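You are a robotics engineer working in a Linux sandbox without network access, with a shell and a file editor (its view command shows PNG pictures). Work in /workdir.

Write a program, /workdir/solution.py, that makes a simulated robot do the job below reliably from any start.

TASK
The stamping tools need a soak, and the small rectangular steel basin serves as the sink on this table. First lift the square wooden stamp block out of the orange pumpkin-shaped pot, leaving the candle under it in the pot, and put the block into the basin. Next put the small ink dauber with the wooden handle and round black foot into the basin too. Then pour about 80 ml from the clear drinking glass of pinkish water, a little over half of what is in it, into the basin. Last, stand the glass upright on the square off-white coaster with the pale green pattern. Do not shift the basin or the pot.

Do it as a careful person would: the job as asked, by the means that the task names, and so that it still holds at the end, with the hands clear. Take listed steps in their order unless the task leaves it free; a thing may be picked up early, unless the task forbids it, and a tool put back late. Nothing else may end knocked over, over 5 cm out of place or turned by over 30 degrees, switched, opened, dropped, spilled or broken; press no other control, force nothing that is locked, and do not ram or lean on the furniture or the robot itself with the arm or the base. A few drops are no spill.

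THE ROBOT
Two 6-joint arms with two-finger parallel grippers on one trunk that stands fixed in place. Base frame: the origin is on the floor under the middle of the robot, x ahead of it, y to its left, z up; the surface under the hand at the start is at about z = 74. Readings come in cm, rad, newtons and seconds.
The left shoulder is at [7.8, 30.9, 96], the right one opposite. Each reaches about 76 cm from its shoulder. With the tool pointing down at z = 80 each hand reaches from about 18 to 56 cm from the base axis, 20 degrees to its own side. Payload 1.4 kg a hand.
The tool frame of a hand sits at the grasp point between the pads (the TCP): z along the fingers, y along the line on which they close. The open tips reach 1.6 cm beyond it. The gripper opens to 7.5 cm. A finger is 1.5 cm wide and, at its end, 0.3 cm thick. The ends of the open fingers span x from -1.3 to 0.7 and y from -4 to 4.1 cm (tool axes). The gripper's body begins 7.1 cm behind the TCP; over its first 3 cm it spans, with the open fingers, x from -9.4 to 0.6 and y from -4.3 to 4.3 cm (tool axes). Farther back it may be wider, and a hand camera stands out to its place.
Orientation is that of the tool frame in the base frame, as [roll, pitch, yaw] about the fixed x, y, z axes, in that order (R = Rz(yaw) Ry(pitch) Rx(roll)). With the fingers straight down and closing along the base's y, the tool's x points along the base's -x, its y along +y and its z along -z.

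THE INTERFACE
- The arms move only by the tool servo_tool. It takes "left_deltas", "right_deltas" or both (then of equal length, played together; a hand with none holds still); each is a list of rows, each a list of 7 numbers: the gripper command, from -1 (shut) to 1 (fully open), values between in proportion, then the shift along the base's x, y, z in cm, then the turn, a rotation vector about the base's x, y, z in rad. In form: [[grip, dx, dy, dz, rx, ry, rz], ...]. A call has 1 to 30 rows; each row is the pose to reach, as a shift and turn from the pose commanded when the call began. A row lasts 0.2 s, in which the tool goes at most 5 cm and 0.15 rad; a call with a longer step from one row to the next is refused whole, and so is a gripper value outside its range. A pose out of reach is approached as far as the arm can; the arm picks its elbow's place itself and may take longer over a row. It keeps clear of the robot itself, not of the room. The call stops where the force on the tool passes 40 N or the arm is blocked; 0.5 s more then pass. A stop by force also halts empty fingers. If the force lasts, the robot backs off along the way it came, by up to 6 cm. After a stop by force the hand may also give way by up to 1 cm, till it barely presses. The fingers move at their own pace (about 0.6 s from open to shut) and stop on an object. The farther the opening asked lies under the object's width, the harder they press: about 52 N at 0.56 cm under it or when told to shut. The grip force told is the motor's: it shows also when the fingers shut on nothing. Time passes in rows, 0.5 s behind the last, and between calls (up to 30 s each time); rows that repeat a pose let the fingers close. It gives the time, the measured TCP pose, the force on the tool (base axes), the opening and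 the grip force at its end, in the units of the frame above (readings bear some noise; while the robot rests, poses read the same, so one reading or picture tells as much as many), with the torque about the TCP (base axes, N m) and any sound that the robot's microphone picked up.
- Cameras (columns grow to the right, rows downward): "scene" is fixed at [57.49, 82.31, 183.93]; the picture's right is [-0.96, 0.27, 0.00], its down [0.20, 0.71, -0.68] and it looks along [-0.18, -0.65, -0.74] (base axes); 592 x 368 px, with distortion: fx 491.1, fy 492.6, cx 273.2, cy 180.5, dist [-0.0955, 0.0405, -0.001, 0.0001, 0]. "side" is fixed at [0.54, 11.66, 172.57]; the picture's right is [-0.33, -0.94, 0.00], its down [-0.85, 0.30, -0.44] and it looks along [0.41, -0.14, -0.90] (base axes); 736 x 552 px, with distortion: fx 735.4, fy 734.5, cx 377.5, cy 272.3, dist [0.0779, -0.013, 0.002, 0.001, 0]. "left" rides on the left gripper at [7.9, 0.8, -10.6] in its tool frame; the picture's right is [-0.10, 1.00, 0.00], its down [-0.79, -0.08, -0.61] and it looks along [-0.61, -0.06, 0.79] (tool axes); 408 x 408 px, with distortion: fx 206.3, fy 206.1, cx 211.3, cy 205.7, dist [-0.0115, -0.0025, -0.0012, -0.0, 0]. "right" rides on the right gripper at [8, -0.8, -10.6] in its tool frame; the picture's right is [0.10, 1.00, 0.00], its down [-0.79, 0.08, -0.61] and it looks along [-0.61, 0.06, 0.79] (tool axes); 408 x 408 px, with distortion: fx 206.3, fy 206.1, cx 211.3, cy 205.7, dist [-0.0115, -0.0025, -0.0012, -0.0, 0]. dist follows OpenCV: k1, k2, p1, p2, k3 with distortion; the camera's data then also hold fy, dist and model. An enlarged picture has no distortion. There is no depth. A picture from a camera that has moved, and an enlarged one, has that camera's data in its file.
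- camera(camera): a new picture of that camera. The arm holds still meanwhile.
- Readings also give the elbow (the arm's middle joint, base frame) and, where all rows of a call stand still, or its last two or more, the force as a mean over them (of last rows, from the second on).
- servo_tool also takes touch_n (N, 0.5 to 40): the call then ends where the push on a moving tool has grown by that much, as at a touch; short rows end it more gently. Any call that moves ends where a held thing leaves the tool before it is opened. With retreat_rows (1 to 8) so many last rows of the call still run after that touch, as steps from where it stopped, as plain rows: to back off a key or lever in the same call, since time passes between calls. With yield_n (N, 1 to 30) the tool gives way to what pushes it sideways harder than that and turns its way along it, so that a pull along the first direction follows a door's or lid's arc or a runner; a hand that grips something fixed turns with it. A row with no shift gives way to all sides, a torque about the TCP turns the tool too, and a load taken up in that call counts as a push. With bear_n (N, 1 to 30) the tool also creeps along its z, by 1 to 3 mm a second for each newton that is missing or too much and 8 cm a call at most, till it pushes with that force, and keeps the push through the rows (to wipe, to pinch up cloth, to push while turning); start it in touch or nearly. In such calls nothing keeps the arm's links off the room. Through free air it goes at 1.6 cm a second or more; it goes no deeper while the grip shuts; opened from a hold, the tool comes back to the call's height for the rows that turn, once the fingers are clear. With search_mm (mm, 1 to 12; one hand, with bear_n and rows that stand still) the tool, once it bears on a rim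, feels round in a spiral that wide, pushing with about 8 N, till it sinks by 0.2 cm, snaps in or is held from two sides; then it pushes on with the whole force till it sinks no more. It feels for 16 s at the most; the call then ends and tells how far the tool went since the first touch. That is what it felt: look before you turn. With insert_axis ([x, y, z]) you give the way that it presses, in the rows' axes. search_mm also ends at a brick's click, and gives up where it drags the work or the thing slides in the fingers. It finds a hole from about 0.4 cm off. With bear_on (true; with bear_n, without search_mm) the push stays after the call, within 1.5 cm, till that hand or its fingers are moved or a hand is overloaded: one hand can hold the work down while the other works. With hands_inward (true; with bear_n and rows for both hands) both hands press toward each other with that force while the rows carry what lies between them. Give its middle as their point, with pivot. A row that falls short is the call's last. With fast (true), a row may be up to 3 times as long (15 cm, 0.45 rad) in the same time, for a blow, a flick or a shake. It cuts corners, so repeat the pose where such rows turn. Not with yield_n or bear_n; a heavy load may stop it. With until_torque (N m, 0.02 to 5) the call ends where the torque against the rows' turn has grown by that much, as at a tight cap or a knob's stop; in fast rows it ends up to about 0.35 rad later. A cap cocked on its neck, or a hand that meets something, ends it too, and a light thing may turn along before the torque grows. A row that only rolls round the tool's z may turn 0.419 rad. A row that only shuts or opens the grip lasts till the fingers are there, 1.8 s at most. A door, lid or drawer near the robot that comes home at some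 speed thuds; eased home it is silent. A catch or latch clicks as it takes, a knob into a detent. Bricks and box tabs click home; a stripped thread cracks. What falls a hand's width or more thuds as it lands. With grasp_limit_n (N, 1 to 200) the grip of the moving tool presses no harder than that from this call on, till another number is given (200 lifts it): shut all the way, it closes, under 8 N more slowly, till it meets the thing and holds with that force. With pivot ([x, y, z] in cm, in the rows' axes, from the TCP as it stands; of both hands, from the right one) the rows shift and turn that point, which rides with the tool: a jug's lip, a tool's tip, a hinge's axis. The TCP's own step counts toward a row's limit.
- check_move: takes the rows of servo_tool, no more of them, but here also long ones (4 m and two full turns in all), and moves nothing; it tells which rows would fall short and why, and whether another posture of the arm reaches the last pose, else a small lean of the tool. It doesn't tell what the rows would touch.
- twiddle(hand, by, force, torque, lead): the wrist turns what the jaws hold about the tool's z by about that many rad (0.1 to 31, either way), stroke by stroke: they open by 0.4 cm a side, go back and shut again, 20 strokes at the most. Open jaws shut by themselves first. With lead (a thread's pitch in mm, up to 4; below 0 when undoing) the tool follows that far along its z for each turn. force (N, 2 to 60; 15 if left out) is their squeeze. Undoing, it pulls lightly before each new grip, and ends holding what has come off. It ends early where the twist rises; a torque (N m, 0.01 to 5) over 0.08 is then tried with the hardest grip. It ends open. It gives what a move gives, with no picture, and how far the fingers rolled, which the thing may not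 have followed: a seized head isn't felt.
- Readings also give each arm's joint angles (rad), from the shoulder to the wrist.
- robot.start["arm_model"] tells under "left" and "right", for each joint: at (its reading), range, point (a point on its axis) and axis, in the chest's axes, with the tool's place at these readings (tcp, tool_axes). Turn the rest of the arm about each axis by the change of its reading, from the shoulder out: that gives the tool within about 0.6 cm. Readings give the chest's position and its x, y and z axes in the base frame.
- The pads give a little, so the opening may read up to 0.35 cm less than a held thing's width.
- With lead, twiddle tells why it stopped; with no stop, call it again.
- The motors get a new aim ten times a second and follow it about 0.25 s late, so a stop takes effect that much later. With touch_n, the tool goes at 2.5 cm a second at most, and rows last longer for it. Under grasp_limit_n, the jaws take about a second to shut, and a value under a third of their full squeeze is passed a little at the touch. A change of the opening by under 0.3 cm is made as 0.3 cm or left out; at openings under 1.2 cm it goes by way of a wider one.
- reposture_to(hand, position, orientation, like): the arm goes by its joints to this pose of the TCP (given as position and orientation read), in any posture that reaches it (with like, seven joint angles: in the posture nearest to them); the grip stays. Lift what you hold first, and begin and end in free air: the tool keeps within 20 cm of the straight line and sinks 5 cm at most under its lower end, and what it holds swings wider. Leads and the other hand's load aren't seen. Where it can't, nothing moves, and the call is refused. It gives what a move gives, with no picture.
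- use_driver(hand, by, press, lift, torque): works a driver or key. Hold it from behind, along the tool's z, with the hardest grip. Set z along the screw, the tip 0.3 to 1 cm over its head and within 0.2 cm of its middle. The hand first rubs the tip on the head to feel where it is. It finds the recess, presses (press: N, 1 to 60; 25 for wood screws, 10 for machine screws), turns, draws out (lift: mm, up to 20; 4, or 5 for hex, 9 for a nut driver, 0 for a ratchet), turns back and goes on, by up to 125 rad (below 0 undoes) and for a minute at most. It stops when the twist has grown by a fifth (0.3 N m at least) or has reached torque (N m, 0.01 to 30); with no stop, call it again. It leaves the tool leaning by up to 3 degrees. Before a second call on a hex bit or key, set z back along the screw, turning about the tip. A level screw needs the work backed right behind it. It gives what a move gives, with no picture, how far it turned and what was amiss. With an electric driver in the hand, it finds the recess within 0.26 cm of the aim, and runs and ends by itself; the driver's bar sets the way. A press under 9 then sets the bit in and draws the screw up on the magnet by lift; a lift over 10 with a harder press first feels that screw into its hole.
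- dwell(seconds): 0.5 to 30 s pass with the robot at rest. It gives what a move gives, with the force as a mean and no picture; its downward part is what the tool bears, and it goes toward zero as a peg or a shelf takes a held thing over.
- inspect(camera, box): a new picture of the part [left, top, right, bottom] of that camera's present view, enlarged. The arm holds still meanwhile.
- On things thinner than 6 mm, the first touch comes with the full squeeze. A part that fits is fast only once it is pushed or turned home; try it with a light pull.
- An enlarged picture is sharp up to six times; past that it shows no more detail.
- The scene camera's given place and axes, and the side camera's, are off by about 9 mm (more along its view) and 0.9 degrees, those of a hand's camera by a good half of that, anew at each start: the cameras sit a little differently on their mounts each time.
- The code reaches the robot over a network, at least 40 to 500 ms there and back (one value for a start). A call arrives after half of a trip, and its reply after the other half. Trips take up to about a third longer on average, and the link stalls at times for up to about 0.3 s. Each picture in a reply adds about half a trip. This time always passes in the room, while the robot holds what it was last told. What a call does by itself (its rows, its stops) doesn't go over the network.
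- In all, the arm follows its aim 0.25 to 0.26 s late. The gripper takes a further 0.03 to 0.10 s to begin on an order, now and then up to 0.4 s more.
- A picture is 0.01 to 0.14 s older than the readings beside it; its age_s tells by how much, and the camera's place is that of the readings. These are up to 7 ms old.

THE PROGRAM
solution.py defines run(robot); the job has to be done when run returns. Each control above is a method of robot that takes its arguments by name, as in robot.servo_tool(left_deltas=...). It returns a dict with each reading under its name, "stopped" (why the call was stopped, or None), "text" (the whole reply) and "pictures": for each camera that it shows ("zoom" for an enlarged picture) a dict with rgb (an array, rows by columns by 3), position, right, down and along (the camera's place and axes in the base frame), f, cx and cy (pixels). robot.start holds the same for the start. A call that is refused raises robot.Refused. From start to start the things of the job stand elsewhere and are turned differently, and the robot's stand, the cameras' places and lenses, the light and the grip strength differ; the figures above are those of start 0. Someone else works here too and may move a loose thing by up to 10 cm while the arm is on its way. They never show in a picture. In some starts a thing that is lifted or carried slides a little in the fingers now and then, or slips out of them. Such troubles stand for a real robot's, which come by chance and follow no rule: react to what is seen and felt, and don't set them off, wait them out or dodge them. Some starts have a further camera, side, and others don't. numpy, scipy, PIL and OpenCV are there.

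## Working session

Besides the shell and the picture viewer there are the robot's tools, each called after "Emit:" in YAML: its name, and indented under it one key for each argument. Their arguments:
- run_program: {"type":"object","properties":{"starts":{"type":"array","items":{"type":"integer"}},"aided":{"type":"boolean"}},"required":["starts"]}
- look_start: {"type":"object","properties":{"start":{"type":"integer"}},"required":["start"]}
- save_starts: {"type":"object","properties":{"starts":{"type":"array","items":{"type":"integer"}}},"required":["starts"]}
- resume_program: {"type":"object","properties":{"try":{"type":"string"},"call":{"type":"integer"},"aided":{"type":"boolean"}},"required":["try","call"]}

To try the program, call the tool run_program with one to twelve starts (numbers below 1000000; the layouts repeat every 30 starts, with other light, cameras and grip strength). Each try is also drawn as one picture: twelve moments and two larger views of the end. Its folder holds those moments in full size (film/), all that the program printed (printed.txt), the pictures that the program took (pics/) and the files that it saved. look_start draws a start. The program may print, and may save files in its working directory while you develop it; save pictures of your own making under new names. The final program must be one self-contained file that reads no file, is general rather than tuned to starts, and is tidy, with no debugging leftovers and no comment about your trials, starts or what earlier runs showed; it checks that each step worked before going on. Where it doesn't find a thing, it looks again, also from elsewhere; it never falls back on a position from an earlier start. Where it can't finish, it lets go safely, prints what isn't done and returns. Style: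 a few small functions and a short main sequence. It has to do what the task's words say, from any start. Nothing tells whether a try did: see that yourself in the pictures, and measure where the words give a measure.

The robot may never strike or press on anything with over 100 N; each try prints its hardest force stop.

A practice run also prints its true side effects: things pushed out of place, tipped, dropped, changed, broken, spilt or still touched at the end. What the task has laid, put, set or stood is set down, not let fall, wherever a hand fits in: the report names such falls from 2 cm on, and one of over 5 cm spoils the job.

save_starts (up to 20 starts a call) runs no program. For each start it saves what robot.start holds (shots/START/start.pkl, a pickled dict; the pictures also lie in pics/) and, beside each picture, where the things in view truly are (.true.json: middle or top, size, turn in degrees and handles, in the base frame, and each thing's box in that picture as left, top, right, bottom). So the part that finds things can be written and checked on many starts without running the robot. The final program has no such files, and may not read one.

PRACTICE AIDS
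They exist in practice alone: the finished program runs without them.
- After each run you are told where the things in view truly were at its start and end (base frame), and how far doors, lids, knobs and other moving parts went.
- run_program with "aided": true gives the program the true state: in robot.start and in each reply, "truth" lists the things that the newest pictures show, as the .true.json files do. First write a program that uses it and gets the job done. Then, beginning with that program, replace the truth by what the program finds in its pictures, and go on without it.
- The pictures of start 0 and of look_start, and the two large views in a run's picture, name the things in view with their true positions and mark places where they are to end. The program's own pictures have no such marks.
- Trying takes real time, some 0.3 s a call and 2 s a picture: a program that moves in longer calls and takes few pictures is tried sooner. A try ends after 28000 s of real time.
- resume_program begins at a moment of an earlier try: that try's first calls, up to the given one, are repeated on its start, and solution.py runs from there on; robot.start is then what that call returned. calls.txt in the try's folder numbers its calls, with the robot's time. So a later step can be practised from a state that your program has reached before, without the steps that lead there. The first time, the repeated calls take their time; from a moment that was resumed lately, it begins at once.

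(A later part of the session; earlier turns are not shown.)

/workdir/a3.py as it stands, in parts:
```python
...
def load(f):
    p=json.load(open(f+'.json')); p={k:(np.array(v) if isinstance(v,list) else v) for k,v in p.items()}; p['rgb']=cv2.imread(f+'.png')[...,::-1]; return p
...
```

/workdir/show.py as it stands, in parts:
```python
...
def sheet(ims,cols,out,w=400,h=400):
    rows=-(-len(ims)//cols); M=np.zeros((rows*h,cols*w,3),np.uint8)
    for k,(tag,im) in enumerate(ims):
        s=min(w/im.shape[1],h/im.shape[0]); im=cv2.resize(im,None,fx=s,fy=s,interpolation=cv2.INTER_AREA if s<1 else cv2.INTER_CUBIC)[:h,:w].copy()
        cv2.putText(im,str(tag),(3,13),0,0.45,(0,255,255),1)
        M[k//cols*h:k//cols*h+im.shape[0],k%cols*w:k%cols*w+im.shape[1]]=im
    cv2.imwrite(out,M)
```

Emit:
run_program:
  starts: [2,4,8,10,13,20,23,29]
  aided: true

```text
start 2: the program ran to its end; ended at 13 s after 11 calls; force stops 0; side effects: none; picture: runs/007_start2/film.png
truly, at the start (base frame, cm): flower rubber stamp middle [47.0, 25.0, 82.7], turned 0.0 degrees; cleaner tank middle [59.5, 1.0, 77.0], turned -98.0 degrees; ink dauber middle [41.3, -4.4, 77.5], turned 53.0 degrees; dye cup middle [67.5, -23.8, 78.6], turned 46.0 degrees; coaster blank middle [49.1, -19.7, 74.3], turned -7.0 degrees; pumpkin bowl middle [47.0, 25.0, 79.8], turned 0.0 degrees; pillar candle middle [47.0, 25.0, 78.0], turned 0.0 degrees; stamp set middle [69.8, -22.4, 119.1], turned -90.0 degrees; paper pad middle [49.9, -20.4, 61.6], turned -90.0 degrees
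truly, at the end (base frame, cm): flower rubber stamp middle [47.0, 25.0, 82.7], turned 0.0 degrees; cleaner tank middle [59.5, 1.0, 77.0], turned -98.0 degrees; ink dauber middle [41.3, -4.4, 77.5], turned 53.0 degrees; dye cup middle [67.5, -23.8, 78.6], turned 46.0 degrees; coaster blank middle [49.1, -19.7, 74.3], turned -7.0 degrees; pumpkin bowl middle [47.0, 25.0, 79.8], turned 0.0 degrees; pillar candle middle [47.0, 25.0, 78.0], turned 0.0 degrees; folder wallet middle [68.8, 3.8, 116.7], turned -90.0 degrees

start 4: the program ran to its end; ended at 11 s after 11 calls; force stops 0; side effects: none; picture: runs/007_start4/film.png
truly, at the start (base frame, cm): flower rubber stamp middle [42.0, 20.0, 82.7], turned 0.0 degrees; cleaner tank middle [55.8, 1.3, 77.0], turned -108.0 degrees; ink dauber middle [39.0, -3.4, 77.5], turned -79.0 degrees; dye cup middle [61.0, -19.4, 78.6], turned -28.0 degrees; coaster blank middle [39.8, -27.2, 74.3], turned -135.0 degrees; pumpkin bowl middle [42.0, 20.0, 79.8], turned 0.0 degrees; pillar candle middle [42.0, 20.0, 78.0], turned 0.0 degrees; folder wallet middle [63.8, -1.2, 116.7], turned -90.0 degrees; stamp set middle [64.8, -27.4, 119.1], turned -90.0 degrees; right paper tower top drawer middle [45.7, -25.3, 61.2], slid to 0.0 (shut 0.0, open 27.0)
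truly, at the end (base frame, cm): flower rubber stamp middle [42.0, 20.0, 82.7], turned 0.0 degrees; cleaner tank middle [55.8, 1.3, 77.0], turned -108.0 degrees; ink dauber middle [39.0, -3.4, 77.5], turned -79.0 degrees; dye cup middle [61.0, -19.4, 78.6], turned -28.0 degrees; coaster blank middle [39.8, -27.2, 74.3], turned -135.0 degrees; pumpkin bowl middle [42.0, 20.0, 79.8], turned 0.0 degrees; pillar candle middle [42.0, 20.0, 78.0], turned 0.0 degrees; folder wallet middle [63.8, -1.2, 116.7], turned -90.0 degrees; stamp set middle [64.8, -40.2, 119.1], turned -90.0 degrees; stamp set middle [64.8, -27.4, 119.1], turned -90.0 degrees; note block middle [67.8, 7.0, 81.1], turned -90.0 degrees
truly, parts that move: right paper tower top drawer slides from 0 (shut) to 270 (open) mm: 0 at the start, 0 to 0 on the way, 0 at the end

start 8: the program ran to its end; ended at 10 s after 11 calls; force stops 0; side effects: none; picture: runs/007_start8/film.png
truly, at the start (base frame, cm): flower rubber stamp middle [42.0, 15.0, 82.7], turned 0.0 degrees; cleaner tank middle [58.0, -8.7, 77.0], turned -87.0 degrees; ink dauber middle [46.6, -13.7, 77.5], turned 129.0 degrees; dye cup middle [51.5, -35.8, 78.6], turned 58.0 degrees; coaster blank middle [34.9, -37.4, 74.3], turned 90.0 degrees; pumpkin bowl middle [42.0, 15.0, 79.8], turned 0.0 degrees; pillar candle middle [42.0, 15.0, 78.0], turned 0.0 degrees; stamp set middle [64.8, -32.4, 119.1], turned -90.0 degrees; folder wallet middle [63.8, -6.2, 116.7], turned -90.0 degrees; right paper tower top drawer middle [45.7, -30.3, 61.2], slid to 0.0 (shut 0.0, open 27.0); stamp set middle [64.8, -45.2, 119.1], turned -90.0 degrees; stamp set middle [69.7, 35.4, 121.4], turned -90.0 degrees
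truly, at the end (base frame, cm): flower rubber stamp middle [42.0, 15.0, 82.7], turned 0.0 degrees; cleaner tank middle [58.0, -8.7, 77.0], turned -87.0 degrees; ink dauber middle [46.6, -13.7, 77.5], turned 129.0 degrees; dye cup middle [51.5, -35.8, 78.6], turned 58.0 degrees; coaster blank middle [34.9, -37.4, 74.3], turned 90.0 degrees; pumpkin bowl middle [42.0, 15.0, 79.8], turned 0.0 degrees; pillar candle middle [42.0, 15.0, 78.0], turned 0.0 degrees; folder wallet middle [63.8, -6.2, 116.7], turned -90.0 degrees; stamp set middle [64.8, -45.2, 119.1], turned -90.0 degrees; stamp set middle [64.8, -32.4, 119.1], turned -90.0 degrees; stamp set middle [69.7, 35.4, 121.4], turned -90.0 degrees
truly, parts that move: right paper tower top drawer slides from 0 (shut) to 270 (open) mm: 0 at the start, 0 to 0 on the way, 0 at the end

start 10: the program ran to its end; ended at 9 s after 11 calls; force stops 0; side effects: none; picture: runs/007_start10/film.png
truly, at the start (base frame, cm): flower rubber stamp middle [42.0, 20.0, 82.7], turned 0.0 degrees; cleaner tank middle [45.5, -4.9, 77.0], turned -155.0 degrees; ink dauber middle [38.3, 7.0, 77.5], turned 75.0 degrees; dye cup middle [56.2, -31.7, 78.6], turned 53.0 degrees; coaster blank middle [39.8, -30.0, 74.3], turned -49.0 degrees; pumpkin bowl middle [42.0, 20.0, 79.8], turned 0.0 degrees; pillar candle middle [42.0, 20.0, 78.0], turned 0.0 degrees; stamp set middle [64.8, -27.4, 119.1], turned -90.0 degrees; folder wallet middle [63.8, -1.2, 116.7], turned -90.0 degrees; right paper tower top drawer middle [45.7, -25.3, 61.2], slid to 0.0 (shut 0.0, open 27.0)
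truly, at the end (base frame, cm): flower rubber stamp middle [42.0, 20.0, 82.7], turned 0.0 degrees; cleaner tank middle [45.5, -4.9, 77.0], turned -155.0 degrees; ink dauber middle [38.3, 7.0, 77.5], turned 75.0 degrees; dye cup middle [56.2, -31.7, 78.6], turned 53.0 degrees; coaster blank middle [39.8, -30.0, 74.3], turned -49.0 degrees; pumpkin bowl middle [42.0, 20.0, 79.8], turned 0.0 degrees; pillar candle middle [42.0, 20.0, 78.0], turned 0.0 degrees; folder wallet middle [63.8, -1.2, 116.7], turned -90.0 degrees; stamp set middle [64.8, -40.2, 119.1], turned -90.0 degrees; stamp set middle [64.8, -27.4, 119.1], turned -90.0 degrees
truly, parts that move: right paper tower top drawer slides from 0 (shut) to 270 (open) mm: 0 at the start, 0 to 0 on the way, 0 at the end

start 13: the program ran to its end; ended at 12 s after 11 calls; force stops 0; side effects: none; picture: runs/007_start13/film.png
truly, at the start (base frame, cm): flower rubber stamp middle [47.0, 20.0, 82.7], turned 0.0 degrees; cleaner tank middle [55.8, -4.8, 77.0], turned 104.0 degrees; ink dauber middle [45.4, 7.5, 77.5], turned -93.0 degrees; dye cup middle [63.9, -31.3, 78.6], turned -62.0 degrees; coaster blank middle [38.2, -22.5, 74.3], turned 42.0 degrees; pumpkin bowl middle [47.0, 20.0, 79.8], turned 0.0 degrees; pillar candle middle [47.0, 20.0, 78.0], turned 0.0 degrees
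truly, at the end (base frame, cm): flower rubber stamp middle [47.0, 20.0, 82.7], turned 0.0 degrees; cleaner tank middle [55.8, -4.8, 77.0], turned 104.0 degrees; ink dauber middle [45.4, 7.5, 77.5], turned -93.0 degrees; dye cup middle [63.9, -31.3, 78.6], turned -62.0 degrees; coaster blank middle [38.2, -22.5, 74.3], turned 42.0 degrees; pumpkin bowl middle [47.0, 20.0, 79.8], turned 0.0 degrees; pillar candle middle [47.0, 20.0, 78.0], turned 0.0 degrees; folder wallet middle [68.8, -1.2, 116.7], turned -90.0 degrees

start 20: the program ran to its end; ended at 13 s after 11 calls; force stops 0; side effects: none; picture: runs/007_start20/film.png
truly, at the start (base frame, cm): flower rubber stamp middle [42.0, 20.0, 82.7], turned 0.0 degrees; cleaner tank middle [53.4, 1.6, 77.0], turned 95.0 degrees; ink dauber middle [33.1, -3.3, 77.5], turned -51.0 degrees; dye cup middle [57.5, -15.5, 78.6], turned -113.0 degrees; coaster blank middle [34.7, -12.9, 74.3], turned -82.0 degrees; pumpkin bowl middle [42.0, 20.0, 79.8], turned 0.0 degrees; pillar candle middle [42.0, 20.0, 78.0], turned 0.0 degrees; folder wallet middle [63.8, -1.2, 116.7], turned -90.0 degrees; stamp set middle [64.8, -27.4, 119.1], turned -90.0 degrees; right paper tower top drawer middle [45.7, -25.3, 61.2], slid to 0.0 (shut 0.0, open 27.0)
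truly, at the end (base frame, cm): flower rubber stamp middle [42.0, 20.0, 82.7], turned 0.0 degrees; cleaner tank middle [53.4, 1.6, 77.0], turned 95.0 degrees; ink dauber middle [33.1, -3.3, 77.5], turned -51.0 degrees; dye cup middle [57.5, -15.5, 78.6], turned -113.0 degrees; coaster blank middle [34.7, -12.9, 74.3], turned -82.0 degrees; pumpkin bowl middle [42.0, 20.0, 79.8], turned 0.0 degrees; pillar candle middle [42.0, 20.0, 78.0], turned 0.0 degrees; folder wallet middle [63.8, -1.2, 116.7], turned -90.0 degrees; stamp set middle [64.8, -40.2, 119.1], turned -90.0 degrees; stamp set middle [64.8, -27.4, 119.1], turned -90.0 degrees
truly, parts that move: right paper tower top drawer slides from 0 (shut) to 270 (open) mm: 0 at the start, 0 to 0 on the way, 0 at the end

start 23: the program ran to its end; ended at 10 s after 11 calls; force stops 0; side effects: none; picture: runs/007_start23/film.png
truly, at the start (base frame, cm): flower rubber stamp middle [42.0, 20.0, 82.7], turned 0.0 degrees; cleaner tank middle [35.5, 0.9, 77.0], turned -162.0 degrees; ink dauber middle [43.6, -9.7, 77.5], turned -125.0 degrees; dye cup middle [58.6, -31.1, 78.6], turned -27.0 degrees; coaster blank middle [36.1, -21.1, 74.3], turned 92.0 degrees; pumpkin bowl middle [42.0, 20.0, 79.8], turned 0.0 degrees; pillar candle middle [42.0, 20.0, 78.0], turned 0.0 degrees; stamp set middle [64.8, -27.4, 119.1], turned -90.0 degrees; folder wallet middle [63.8, -1.2, 116.7], turned -90.0 degrees; right paper tower top drawer middle [45.7, -25.3, 61.2], slid to 0.0 (shut 0.0, open 27.0)
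truly, at the end (base frame, cm): flower rubber stamp middle [42.0, 20.0, 82.7], turned 0.0 degrees; cleaner tank middle [35.5, 0.9, 77.0], turned -162.0 degrees; ink dauber middle [43.6, -9.7, 77.5], turned -125.0 degrees; dye cup middle [58.6, -31.1, 78.6], turned -27.0 degrees; coaster blank middle [36.1, -21.1, 74.3], turned 92.0 degrees; pumpkin bowl middle [42.0, 20.0, 79.8], turned 0.0 degrees; pillar candle middle [42.0, 20.0, 78.0], turned 0.0 degrees; folder wallet middle [63.8, -1.2, 116.7], turned -90.0 degrees; stamp set middle [64.8, -40.2, 119.1], turned -90.0 degrees
truly, parts that move: right paper tower top drawer slides from 0 (shut) to 270 (open) mm: 0 at the start, 0 to 0 on the way, 0 at the end

start 29: the program ran to its end; ended at 12 s after 11 calls; force stops 0; side effects: none; picture: runs/007_start29/film.png
truly, at the start (base frame, cm): flower rubber stamp middle [47.0, 25.0, 82.7], turned 0.0 degrees; cleaner tank middle [55.9, 3.5, 77.0], turned -134.0 degrees; ink dauber middle [35.7, -8.7, 77.5], turned -91.0 degrees; dye cup middle [66.3, -14.7, 78.6], turned -4.0 degrees; coaster blank middle [41.4, -19.8, 74.3], turned -142.0 degrees; pumpkin bowl middle [47.0, 25.0, 79.8], turned 0.0 degrees; pillar candle middle [47.0, 25.0, 78.0], turned 0.0 degrees
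truly, at the end (base frame, cm): flower rubber stamp middle [47.0, 25.0, 82.7], turned 0.0 degrees; cleaner tank middle [55.9, 3.5, 77.0], turned -134.0 degrees; ink dauber middle [35.7, -8.7, 77.5], turned -91.0 degrees; dye cup middle [66.3, -14.7, 78.6], turned -4.0 degrees; coaster blank middle [41.4, -19.8, 74.3], turned -142.0 degrees; pumpkin bowl middle [47.0, 25.0, 79.8], turned 0.0 degrees; pillar candle middle [47.0, 25.0, 78.0], turned 0.0 degrees; folder wallet middle [68.8, 3.8, 116.7], turned -90.0 degrees
```

```bash
cd /workdir; ls runs
```

```text
003_start11
004_start1
005_start1
006_start1
007_start10
007_start13
007_start2
007_start20
007_start23
007_start29
007_start4
007_start8
```

```bash
cd /workdir && ls && ls src runs && cat src/10_geometry.py src/20_vision.py
```

```text
a1.py
a2.py
a3.py
a4.py
a5.py
a6.py
base.py
dev.py
e1.py
e2.py
e3.py
kin.py
mont.py
pics
runs
shots
show.py
solution.py
src
start0
tab.py
v
runs:
003_start11
004_start1
005_start1
006_start1
007_start10
007_start13
007_start2
007_start20
007_start23
007_start29
007_start4
007_start8

src:
10_geometry.py
20_vision.py
import cv2
import numpy as np
from scipy import ndimage
from scipy.spatial.transform import Rotation

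TABLE = 74.0
UP = np.array([0.0, 0.0, 1.0])
RNG = np.random.default_rng(0)


class Trouble(Exception):
    """A step that could not be done."""


# ---------------------------------------------------------------- poses
# A pose is a 4 x 4 matrix (cm); all of these also work on stacks of poses.

def xyz(x, y, z):
    return np.stack(np.broadcast_arrays(x, y, z), -1).astype(float)


def pose(at=(0, 0, 0), turn=(0, 0, 0)):
    at, turn = np.broadcast_arrays(np.asarray(at, float), np.asarray(turn, float))
    out = np.zeros(at.shape[:-1] + (4, 4))
    out[..., :3, :3] = Rotation.from_rotvec(turn.reshape(-1, 3).copy()).as_matrix().reshape(at.shape + (3,))
    out[..., :3, 3], out[..., 3, 3] = at, 1
    return out


def yawed(at, degrees):
    return pose(at, xyz(0, 0, np.radians(degrees)))


def tool_pose(at, heading, pitch):
    """Fingers down, raised by pitch towards heading (degrees), closing along a level line."""
    return yawed(at, heading) @ pose(turn=xyz(0, np.pi - np.radians(pitch), 0))


def spot(frame):
    return frame[..., :3, 3]


def yaw_of(frame):
    return np.degrees(np.arctan2(frame[..., 1, 0], frame[..., 0, 0]))


def tilt_of(frame):
    return np.degrees(np.arccos(np.clip(frame[..., 2, 2], -1, 1)))


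def turn_between(a, b):
    return Rotation.from_matrix(b[:3, :3] @ a[:3, :3].T).as_rotvec()


def carried(frame, points):
    return points @ np.swapaxes(frame[..., :3, :3], -1, -2) + frame[..., None, :3, 3]


def inverse(frame):
    return np.linalg.inv(frame)


def choices(*axes):
    """Every combination of the values, one array for each axis."""
    return [grid.ravel() for grid in np.meshgrid(*axes, indexing="ij")]


def arc(radius, z, start=0, end=350, count=36):
    angle = np.radians(np.linspace(start, end, count))
    return xyz(radius * np.cos(angle), radius * np.sin(angle), z)


def line(a, b, count=8):
    return np.linspace(a, b, count, dtype=float)


def sides(half_x, half_y, corner, z, count=10):
    """The four straight sides of a rounded rectangle, anticlockwise."""
    x, y = half_x - corner, half_y - corner
    return [line((half_x, -y, z), (half_x, y, z), count), line((x, half_y, z), (-x, half_y, z), count),
            line((-half_x, y, z), (-half_x, -y, z), count), line((-x, -half_y, z), (x, -half_y, z), count)]


# ---------------------------------------------------------------- seeing
# A thing is found by laying its outline over a picture and scoring the contrast along it. Each test
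# gets the log colours just inside, on and just outside the outline.

def soft(value, scale):
    return value / (np.abs(value) + scale)


def warmth(colour):
    return colour[..., 0] - colour[..., 2]


def pinkness(colour):
    return colour[..., 0] + colour[..., 2] - 2 * colour[..., 1]


def any_edge(inside, on, outside):
    return soft(np.abs(inside - on).mean(-1) + np.abs(outside - on).mean(-1), 0.2)


def dark_line(inside, on, outside):
    return soft(np.maximum(np.minimum(inside, outside) - on, -0.03).mean(-1), 0.15)


def dark_inside(inside, on, outside):
    return soft((outside - inside).mean(-1), 0.5)


def wood_inside(inside, on, outside):
    return soft(warmth(inside) - warmth(outside), 0.3)


def cream_inside(inside, on, outside):
    return soft(warmth(inside) - warmth(outside), 0.04) * (np.abs(inside - outside).max(-1) < 0.45)


def pink_inside(inside, on, outside):
    return soft(pinkness(inside - outside), 0.06) * (np.abs(warmth(inside - outside)) < 0.3)


def steel_edge(inside, on, outside):
    return any_edge(inside, on, outside) * (np.abs(warmth(inside) - warmth(on)) < 0.25) * (warmth(on) < 0.5)


def orange_edge(inside, on, outside):
    return any_edge(inside, on, outside) * (np.minimum(warmth(inside), warmth(outside)) > 1)


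def mirrored(curves):
    return curves + [curve[::-1] * (1, -1, 1) for curve in curves]


def tested(test, curves):
    return [(curve, test) for curve in curves]


def flower(z):
    angle = np.linspace(0, 2 * np.pi, 40, endpoint=False)
    radius = 1.1 + 0.58 * np.abs(np.cos(2.5 * angle)) ** 0.85
    return xyz(radius * np.cos(angle), radius * np.sin(angle), z)


def finger_outline(width):
    return tested(dark_inside, mirrored([line((0.7, width / 2 + 0.75, -1.2), (0.7, width / 2 + 0.25, 1.4)),
                                         line((-0.9, width / 2, 1.4), (-3.6, width / 2, -1.2))]))


# Outlines run anticlockwise and start from the middle of the foot; round things face the camera with x.
OUTLINES = {
    "pot": tested(orange_edge, [arc(6.2, 11.4)]) + tested(wood_inside, mirrored([arc(8.8, 6, 65, 115)[::4]])),
    "block": tested(any_edge, sides(1.95, 1.95, 0.3, 2.4)) + tested(dark_line, [flower(2.4)]),
    "dauber": tested(wood_inside, mirrored([line((0, 0.86, 3.6), (0, 1.15, 5.9)), arc(1.65, 1.25, 85, 130, 5),
                                            line((0, 1.05, 6.2), (0, 0.62, 6.9), 3), arc(0.55, 7, 130, 175, 3)]))
    + [(arc(1.7, 0.65, -65, 65, 9), any_edge), (arc(1.7, 0, -65, 65, 9), dark_inside)],
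    "basin": tested(steel_edge, sides(7.4, 4.85, 1.4, 6, 12)
                    + [arc(1.2, 6, 90 * k + 15, 90 * k + 75, 3) + (6.2 * x, 3.65 * y, 0)
                       for k, (x, y) in enumerate([(1, 1), (-1, 1), (-1, -1), (1, -1)])]),
    "glass": [(arc(3.85, 9.1, 0, 354, 60), dark_line), (arc(3.5, 1.0, -75, 75, 20), pink_inside)],
    "coaster": tested(cream_inside, sides(4.72, 4.72, 0.4, 0.5)),
}
# Colours as ranges of brightness, warmth and pinkness against the table's (natural logs).
BARE = ((-0.45, -0.05, -0.04), (0.15, 0.04, 0.04))
STEEL = ((-1.4, -0.13, -0.06), (0.25, 0.08, 0.06))
SHADED_STEEL = ((-1.7, -0.15, -0.07), (-0.12, 0.25, 0.07))
ORANGE = ((-1.6, 1.0, -2.5), (0.4, 3.5, 0))
WOOD = ((-1.3, 0.3, -0.3), (0.2, 0.95, 0.02))
PINK = ((-1.0, -0.06, 0.03), (-0.02, 0.3, 0.3))
CREAM = ((-0.15, 0.035, -0.05), (0.35, 0.17, 0.035))
PATCHES = {
    "pot": [(arc(7.4, 10.1, count=16), ORANGE)],
    "block": [(arc(0.55, 2.4, count=6), WOOD)],
    "dauber": [(line((0, 0, 1.8), (0, 0, 6.5)), WOOD), (arc(2.6, 3.5, 60, 300, 12) * (1.8, 1, 1), BARE)],
    "basin": [(np.concatenate(sides(5.5, 3, 0.8, 6, 4)), STEEL), (np.concatenate(sides(12, 9.5, 2, 1, 4)), BARE),
              (np.concatenate(sides(6.7, 4.2, 1, 5.6, 4)), SHADED_STEEL)],
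    "glass": [(np.concatenate([arc(3.5, z, -55, 55, 6) for z in (1.4, 2.1)]), PINK)],
    "coaster": [(np.concatenate(sides(3.9, 3.9, 0.4, 0.6, 4)), CREAM), (np.concatenate(sides(5.9, 5.9, 1, 0, 4)), BARE)],
}
SYMMETRY = {"block": 360, "basin": 180, "coaster": 90}
SHARE = {BARE[0]: 0.55, SHADED_STEEL[0]: 0.55, PINK[0]: 0.6}
GRAIN = {"pot": 1.0, "block": 0.35, "dauber": 0.5, "basin": 0.9, "glass": 0.5, "coaster": 1.0}


class View:
    """One picture with its camera."""

    def __init__(self, picture):
        self.lens = np.array([[picture["f"], 0, picture["cx"]],
                              [0, picture.get("fy", picture["f"]), picture["cy"]], [0, 0, 1]])
        self.rgb = np.ascontiguousarray(picture["rgb"])
        if picture.get("dist") is not None:
            self.rgb = cv2.undistort(self.rgb, self.lens, np.asarray(picture["dist"], float))
        self.camera = pose(picture["position"])
        self.camera[:3, :3] = np.column_stack([picture["right"], picture["down"], picture["along"]])
        self.free = np.ones(self.rgb.shape[:2], np.float32)
        self.blurred = {}
        self.white = None

    def pixels(self, points, frame=np.eye(4)):
        seen = carried(inverse(self.camera) @ frame, points) @ self.lens.T
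        return (seen[..., :2] / np.maximum(seen[..., 2:], 0.5)).astype(np.float32)

    def scale(self, point):
        """Pixels to the centimetre at that point."""
        return self.lens[0, 0] / np.linalg.norm(point - spot(self.camera))

    def colours(self, pixels, blur):
        blur = round(blur * 4) / 4
        if blur not in self.blurred:
            self.blurred[blur] = np.log(cv2.GaussianBlur(self.rgb.astype(np.float32), (0, 0), blur) + 10)
        return sample(self.blurred[blur], pixels, cv2.BORDER_REPLICATE)

    def table_colour(self):
        pixels = self.pixels(xyz(*choices(np.arange(33, 62), np.arange(-42, 32), TABLE)))
        found = self.colours(pixels, 1)[sample(self.free, pixels, cv2.BORDER_CONSTANT) > 0.5]
        found = found[np.abs(warmth(found)) < 0.35]
        return np.median(found[found[:, 1] > np.percentile(found[:, 1], 85) - 0.35], 0)

    def likeness(self, patches, frames):
        """From 0 to 1, how far the patches show their colours at each of the frames."""
        result = 1.0
        for points, (low, high) in patches:
            pixels = self.pixels(points, frames)
            colour, free = self.colours(pixels, 1) - self.white, sample(self.free, pixels, cv2.BORDER_CONSTANT)
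            tone = xyz(colour[..., 1], warmth(colour), pinkness(colour))
            hits = (((tone > low) & (tone < high)).all(-1) * free).sum(-1)
            result = result * np.minimum(hits / np.maximum(free.sum(-1), 0.5 * len(points)) / SHARE.get(low, 0.8), 1)
        return result

    def score(self, outline, frames, reach):
        """How well the outline lies on the picture at each of the frames; reach is in pixels."""
        total, shown, count = 0, 0, 0
        for curve, test in outline:
            on = self.pixels(curve, frames)
            along = np.gradient(on, axis=-2)
            out = along[..., ::-1] * np.float32([-1, 1]) * reach / (np.linalg.norm(along, axis=-1, keepdims=True) + 1e-6)
            free = sample(self.free, on, cv2.BORDER_CONSTANT)
            total = total + (free * test(*(self.colours(on + k * out, 0.45 * reach) for k in (-1, 0, 1)))).sum(-1)
            shown, count = shown + free.sum(-1), count + len(curve)
        return total / np.maximum(shown, 0.75 * count)


def sample(image, pixels, border):
    flat = pixels.reshape(-1, pixels.shape[-2], 2).astype(np.float32)
    parts = [cv2.remap(image, flat[k:k + 30000], None, cv2.INTER_LINEAR, borderMode=border)
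             for k in range(0, len(flat), 30000)]
    return np.concatenate(parts).reshape(pixels.shape[:-1] + image.shape[2:])


def refine(view, outline, frame, shift=0.8, tilt=3.0, spin=4.0, rounds=20):
    """Narrows a cloud of poses down to the one that fits best; gives it with its score."""
    middle = np.concatenate([curve for curve, _ in outline]).mean(0)
    scale = view.scale(carried(frame, middle[None])[0])
    prior = np.array([shift, shift, shift, *np.radians([tilt, tilt, spin])])
    mean, cover = np.zeros(6), np.eye(6)

    def moved(steps):
        return frame @ pose(middle + steps[..., :3], steps[..., 3:]) @ pose(-middle)

    for reach in np.maximum(np.geomspace(0.7 * shift, 0.08, rounds) * scale, 1.5):
        tries = RNG.multivariate_normal(mean, cover, 300)
        scores = view.score(outline, moved(tries * prior), reach) - 0.0015 * (tries ** 2).sum(1)
        best = tries[np.argsort(-scores)[:40]]
        cover = 0.4 * cover + 0.6 * (best - mean).T @ (best - mean) / len(best)
        mean = best.mean(0)
    found = moved(mean * prior)
    return found, float(view.score(outline, found[None], max(1.5, 0.15 * scale))[0])


def facing(view, at):
    towards = spot(view.camera) - at
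    return yawed(at, np.degrees(np.arctan2(towards[..., 1], towards[..., 0])))


def search(view, name, area, height, keep=4):
    """The best fit of a thing that stands at this height somewhere in the area, with its score."""
    grain, outline = GRAIN[name], OUTLINES[name]
    x, y, yaw = choices(np.arange(*area[0], grain), np.arange(*area[1], grain), np.arange(0, SYMMETRY.get(name, 1), 10))
    at = xyz(x, y, height)
    frames = yawed(at, yaw) if name in SYMMETRY else facing(view, at)
    alike = view.likeness(PATCHES[name], frames)
    likely = np.argsort(-alike)[:min(15000, max(keep, np.sum(alike > 0.4)))]
    frames, at, yaw = frames[likely], at[likely], yaw[likely]
    scores = alike[likely] * view.score(outline, frames, max(1.5, 0.75 * grain * view.scale(at.mean(0))))
    fits = []
    for _ in range(keep):
        best = np.argmax(scores)
        found, score = refine(view, outline, frames[best], 0.8 * grain, 2.0, 4.0, 14)
        fits.append((found, score * float(view.likeness(PATCHES[name], found[None])[0])))
        scores[(np.linalg.norm(at - at[best], axis=1) < 2 * grain) & (np.abs(yaw - yaw[best]) < 25)] = -1
    return fits
```

```bash
cd /workdir && cat dev.py show.py base.py kin.py e3.py a4.py a5.py
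```

```text
import glob,json,pickle,sys,time
for f in sorted(glob.glob('/workdir/src/[0-8]*.py')): exec(compile(open(f).read(),f,'exec'))
from show import sheet
np.set_printoptions(precision=2,suppress=True,linewidth=200)
NAMES={'block':'flower rubber stamp','dauber':'ink dauber','basin':'cleaner tank','glass':'dye cup','coaster':'coaster blank','pot':'pumpkin bowl'}
def true_pose(T,n):
    t=T[NAMES[n]]; return yawed([t['centre'][0],t['centre'][1],t['foot_top_z'][0]],t['yaw'])
def draw(view,outline,frame,im=None,col=(0,0,255),k=1):
    if im is None: im=cv2.resize(view.rgb[...,::-1],None,fx=k,fy=k,interpolation=cv2.INTER_CUBIC).copy()
    for c,_ in outline:
        for u in (view.pixels(c,frame)+0.5)*k-0.5:
            if np.abs(u).max()<5000: cv2.circle(im,(int(u[0]*16),int(u[1]*16)),16,col,-1,cv2.LINE_AA,4)
    return im
def facing(view,at):
    d=spot(view.camera)-at; return yawed(at,np.degrees(np.arctan2(d[...,1],d[...,0])))
def read_pose(o,h):
    F=pose(o[h+'_position']); F[:3,:3]=Rotation.from_euler('xyz',o[h+'_orientation']).as_matrix(); return F
def start_truth(s):
    T={}
    for f in glob.glob(f'/workdir/shots/{s}/pics/*.true.json'):
        for t in json.load(open(f))['things']: T[t['name']]=t
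    return T
import sys,pickle,cv2,numpy as np
def sheet(ims,cols,out,w=400,h=400):
    rows=-(-len(ims)//cols); M=np.zeros((rows*h,cols*w,3),np.uint8)
    for k,(tag,im) in enumerate(ims):
        s=min(w/im.shape[1],h/im.shape[0]); im=cv2.resize(im,None,fx=s,fy=s,interpolation=cv2.INTER_AREA if s<1 else cv2.INTER_CUBIC)[:h,:w].copy()
        cv2.putText(im,str(tag),(3,13),0,0.45,(0,255,255),1)
        M[k//cols*h:k//cols*h+im.shape[0],k%cols*w:k%cols*w+im.shape[1]]=im
    cv2.imwrite(out,M)
import numpy as np, cv2, pickle
from scipy.spatial.transform import Rotation as Rot
def proj(p,X):
    X=np.asarray(X,float)
    c=(X-p['position'])@np.array([p['right'],p['down'],p['along']]).T
    x,y=c[...,0]/c[...,2],c[...,1]/c[...,2]
    if 'dist' in p:
        k1,k2,p1,p2,k3=p['dist']; r=x*x+y*y; g=1+k1*r+k2*r*r
        x,y=x*g+2*p1*x*y+p2*(r+2*x*x),y*g+p1*(r+2*y*y)+2*p2*x*y
    return np.stack([p['cx']+p['f']*x,p['cy']+p.get('fy',p['f'])*y],-1)
DOWN=np.diag([-1.,1,-1])
def ori(az,pitch):
    return Rot.from_euler('yz',[-pitch,az],degrees=True).as_matrix()@DOWN
class Arm:
    def __init__(s,robot,hand):
        s.robot=robot;s.hand=hand;s.o=robot.start;s.grip=1.0
    @property
    def p(s): return np.array(s.o[s.hand+'_position'])
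    @property
    def R(s): return Rot.from_euler('xyz',s.o[s.hand+'_orientation']).as_matrix()
    def rows(s,rows,**kw):
        s.o=s.robot.servo_tool(**{s.hand+'_deltas':[[float(x) for x in r] for r in rows]},**kw)
        if s.o['stopped']: print('stopped',s.o['stopped'])
        return s.o
    def go(s,p,R=None,grip=None,step=3.0,turn=0.1,fix=1,**kw):
        if grip is not None: s.grip=grip
        R=s.R if R is None else R
        for k in range(1+fix):
            d=np.array(p)-s.p; w=Rot.from_matrix(R@s.R.T).as_rotvec()
            if k and np.linalg.norm(d)<0.15 and np.linalg.norm(w)<0.01: break
            n=int(min(30,max(1,np.ceil(np.linalg.norm(d)/step),np.ceil(np.linalg.norm(w)/turn))))
            s.rows([[s.grip,*(d*t),*(w*t)] for t in np.arange(1,n+1)/n],**kw)
            if s.o['stopped']: break
        return s.o
    def set(s,g,n=4,**kw):
        s.grip=g; return s.rows([[g,0,0,0,0,0,0]]*n,**kw)
    def state(s,tag=''):
        h=s.hand;o=s.o
        print(tag,'t',o['clock'],'p',o[h+'_position'],'o',o[h+'_orientation'],'w',o[h+'_width'],o[h+'_grasp_force'],'F',o[h+'_ft_force'],'q',o[h+'_joint angles'])
def zoom(robot,cam,pic,X,r):
    uv=proj(pic,X); d=np.linalg.norm(np.array(X)-pic['position']); k=pic['f']*r/d
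    h,w=pic['rgb'].shape[:2]
    return robot.inspect(camera=cam,box=[int(v) for v in np.clip([uv[0]-k,uv[1]-k,uv[0]+k,uv[1]+k],0,[w,h,w,h])])['pictures']['zoom']
def truth(o): return {t['name']:t for t in o['truth']}
def ik(hand,p,R):
    """margin to the joint limits (rad), stretch (cm), wrist point"""
    side=1 if hand=='left' else -1
    x,z=R[...,0],R[...,2]
    w=p-16.66*z-4.4*x-[6,30*side,96]
    az=np.arctan2(w[...,1],w[...,0])
    out=np.stack([np.cos(az),np.sin(az),0*az],-1); lat=np.stack([-np.sin(az),np.cos(az),0*az],-1)
    dot=lambda a,b:(a*b).sum(-1)
    pitch=np.arctan2(dot(z,out),-z[...,2]); yaw=np.arcsin(dot(z,lat))
    r=dot(w,out)-7.38*np.sin(pitch)-2; h=w[...,2]+7.38*np.cos(pitch)
    a,b=26.4,25.22
    d=np.hypot(r,h)
    bend=np.arccos(np.clip((d*d-a*a-b*b)/(2*a*b),-1,1))
    q2=np.arctan2(r,h)-np.arctan2(b*np.sin(bend),a+b*np.cos(bend))
    q5=np.pi-pitch-q2-bend-0.24
    x0=-(np.cos(pitch)[...,None]*out+np.sin(pitch)[...,None]*np.array([0,0,1]))
    roll=np.arctan2(dot(np.cross(x0,x),z),dot(x0,x))
    return np.stack([az,q2,bend+0.24,q5,yaw,roll,d],-1)
def run(robot):
    s=robot.start; T=truth(s); log=[]
    r=Arm(robot,'right'); l=Arm(robot,'left')
    def shot(a,tag,zs=()):
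        p=robot.camera(camera=a.hand)['pictures'][a.hand]
        log.append((tag,a.hand,p,dict(a.o)))
        for n,rad in zs: log.append((tag+n,a.hand,zoom(robot,a.hand,p,T[n]['centre'],rad),dict(a.o)))
    log.append(('start','right',s['pictures']['right'],s))
    l.go([24,40,104],ori(10,10),step=4.5,fix=0)
    r.go([31,-11,110],ori(8,15),step=4.5,fix=0); shot(r,'A',[('cleaner tank',15)])
    r.go([39,-14,108],ori(0,28),step=4.5,fix=0); shot(r,'B')
    r.go([24,-40,104],ori(-10,10),step=4.5,fix=0)
    l.go([33,16,108],ori(-15,18),step=4.5,fix=0); shot(l,'L',[('cleaner tank',15),('flower rubber stamp',10)])
    for _,_,_,o in log: o.pop('pictures',None) if o is not s else None
    pickle.dump((T,log),open('log.pkl','wb'))
from dev import *
def world_outline(view,T,names):
    out=[]
    for n in names:
        F=true_pose(T,n)
        if n in('dauber','glass'): F=facing(view,spot(F))
        out+=[(carried(F,c),t) for c,t in OUTLINES[n]]
    return out
def cam_err(view,T,tool,names=('basin','glass','coaster','dauber','block')):
    W=world_outline(view,T,names)
    # coarse: rotation about the camera
    C=pose(spot(view.camera)); best=[]
    t=RNG.normal(0,np.radians(2.5),(6000,3)); fr=C@pose(RNG.normal(0,0.3,(6000,3)),t)@inverse(C)
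    s=view.score(W,fr,4)
    for i in np.argsort(-s)[:4]: best.append(refine(view,W,fr[i],0.7,1.5,1.5,30))
    F,s=max(best,key=lambda b:b[1])
    E=inverse(F)  # true = E @ read
    return W,F,s,spot(E@tool)-spot(tool),np.degrees(turn_between(np.eye(4),E))
if __name__=='__main__':
    T,log=pickle.load(open('runs/005_start1/log.pkl','rb')); ims=[]
    for tag,cam,p,o in log[3:12]+log[-3:]:
        v=View(p); v.free[235:]=0; tool=read_pose(o,cam)
        W,F,s,dp,dr=cam_err(v,T,tool)
        print(tag,round(s,2),'dp',dp,'dr',dr,'tool dp',dp@tool[:3,:3],'dr',dr@tool[:3,:3])
        ims.append((tag,draw(v,W,F)[:240]))
    sheet(ims,4,'v/a.png',408,240)
from dev import *
from multiprocessing import Pool
cv2.setNumThreads(1)
def one(s):
    d=pickle.load(open(f'shots/{s}/start.pkl','rb')); T=start_truth(s); out=[]
    for cam in ['side','scene']:
        v=View(d['pictures'][cam]); v.white=v.table_colour(); o=f'{s:2d} {cam:5s} {v.scale(np.array([48,-5,77])):.1f}'
        for n in ['pot','basin','dauber','glass','coaster']:
            fits=search(v,n,((27,74),(-48,36)),TABLE)
            e=[np.linalg.norm((spot(F)-spot(true_pose(T,n)))[:2]) for F,_ in fits]
            tr=max([f[1] for f,x in zip(fits,e) if x<4],default=0); fa=max([f[1] for f,x in zip(fits,e) if x>=4],default=0)
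            o+=f' |{n[:2]} {tr*100:2.0f} {fa*100:2.0f}{"*" if fa>=tr else " "}'
        out.append(o)
    return ' '.join(out)
if __name__=='__main__':
    for o in Pool(2).imap(one,range(int(sys.argv[1]),int(sys.argv[2]))): print(o,flush=True)
```

View /workdir/start0/pics/000_side.png

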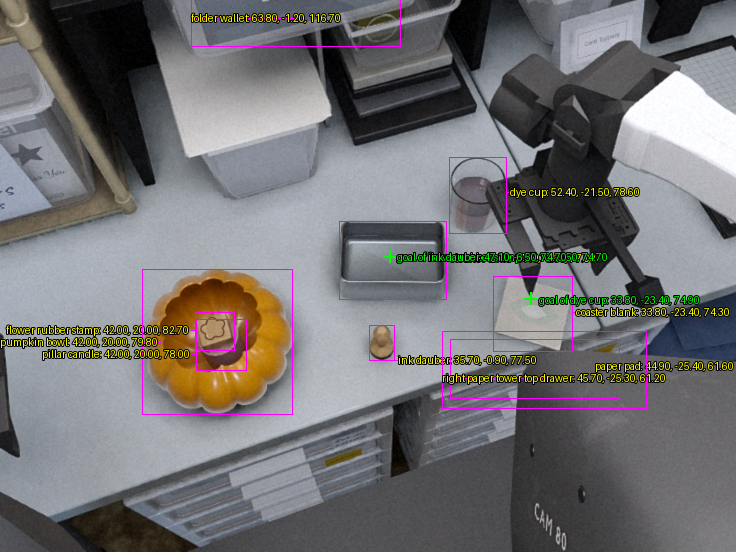

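```bash
cd /workdir && cat > b1.py <<'E'
from dev import *
ims=[]
for s in [2,4,8,10,13,20,23,29]:
    T,log=pickle.load(open(f'runs/007_start{s}/log.pkl','rb'))
    for tag,cam,p,o in log:
        if tag in 'ABL': ims.append((f'{s} {tag}',p['rgb'][:240,:,::-1]))
sheet(ims[:12],3,'v/a.png',408,240)
sheet(ims[12:],3,'v/b.png',408,240)
E
python3 b1.py; cat runs/007_start2/calls.txt | head -30; ls runs/007_start2
```

```text
1 2.3 s servo_tool
2 3.6 s servo_tool
3 4.0 s camera
4 4.6 s inspect
5 6.5 s servo_tool
6 6.9 s camera
7 9.3 s servo_tool
8 11.3 s servo_tool
9 11.7 s camera
10 12.2 s inspect
11 12.8 s inspect
calls.txt
film
film.png
log.pkl
pics
printed.txt
solution.py
```

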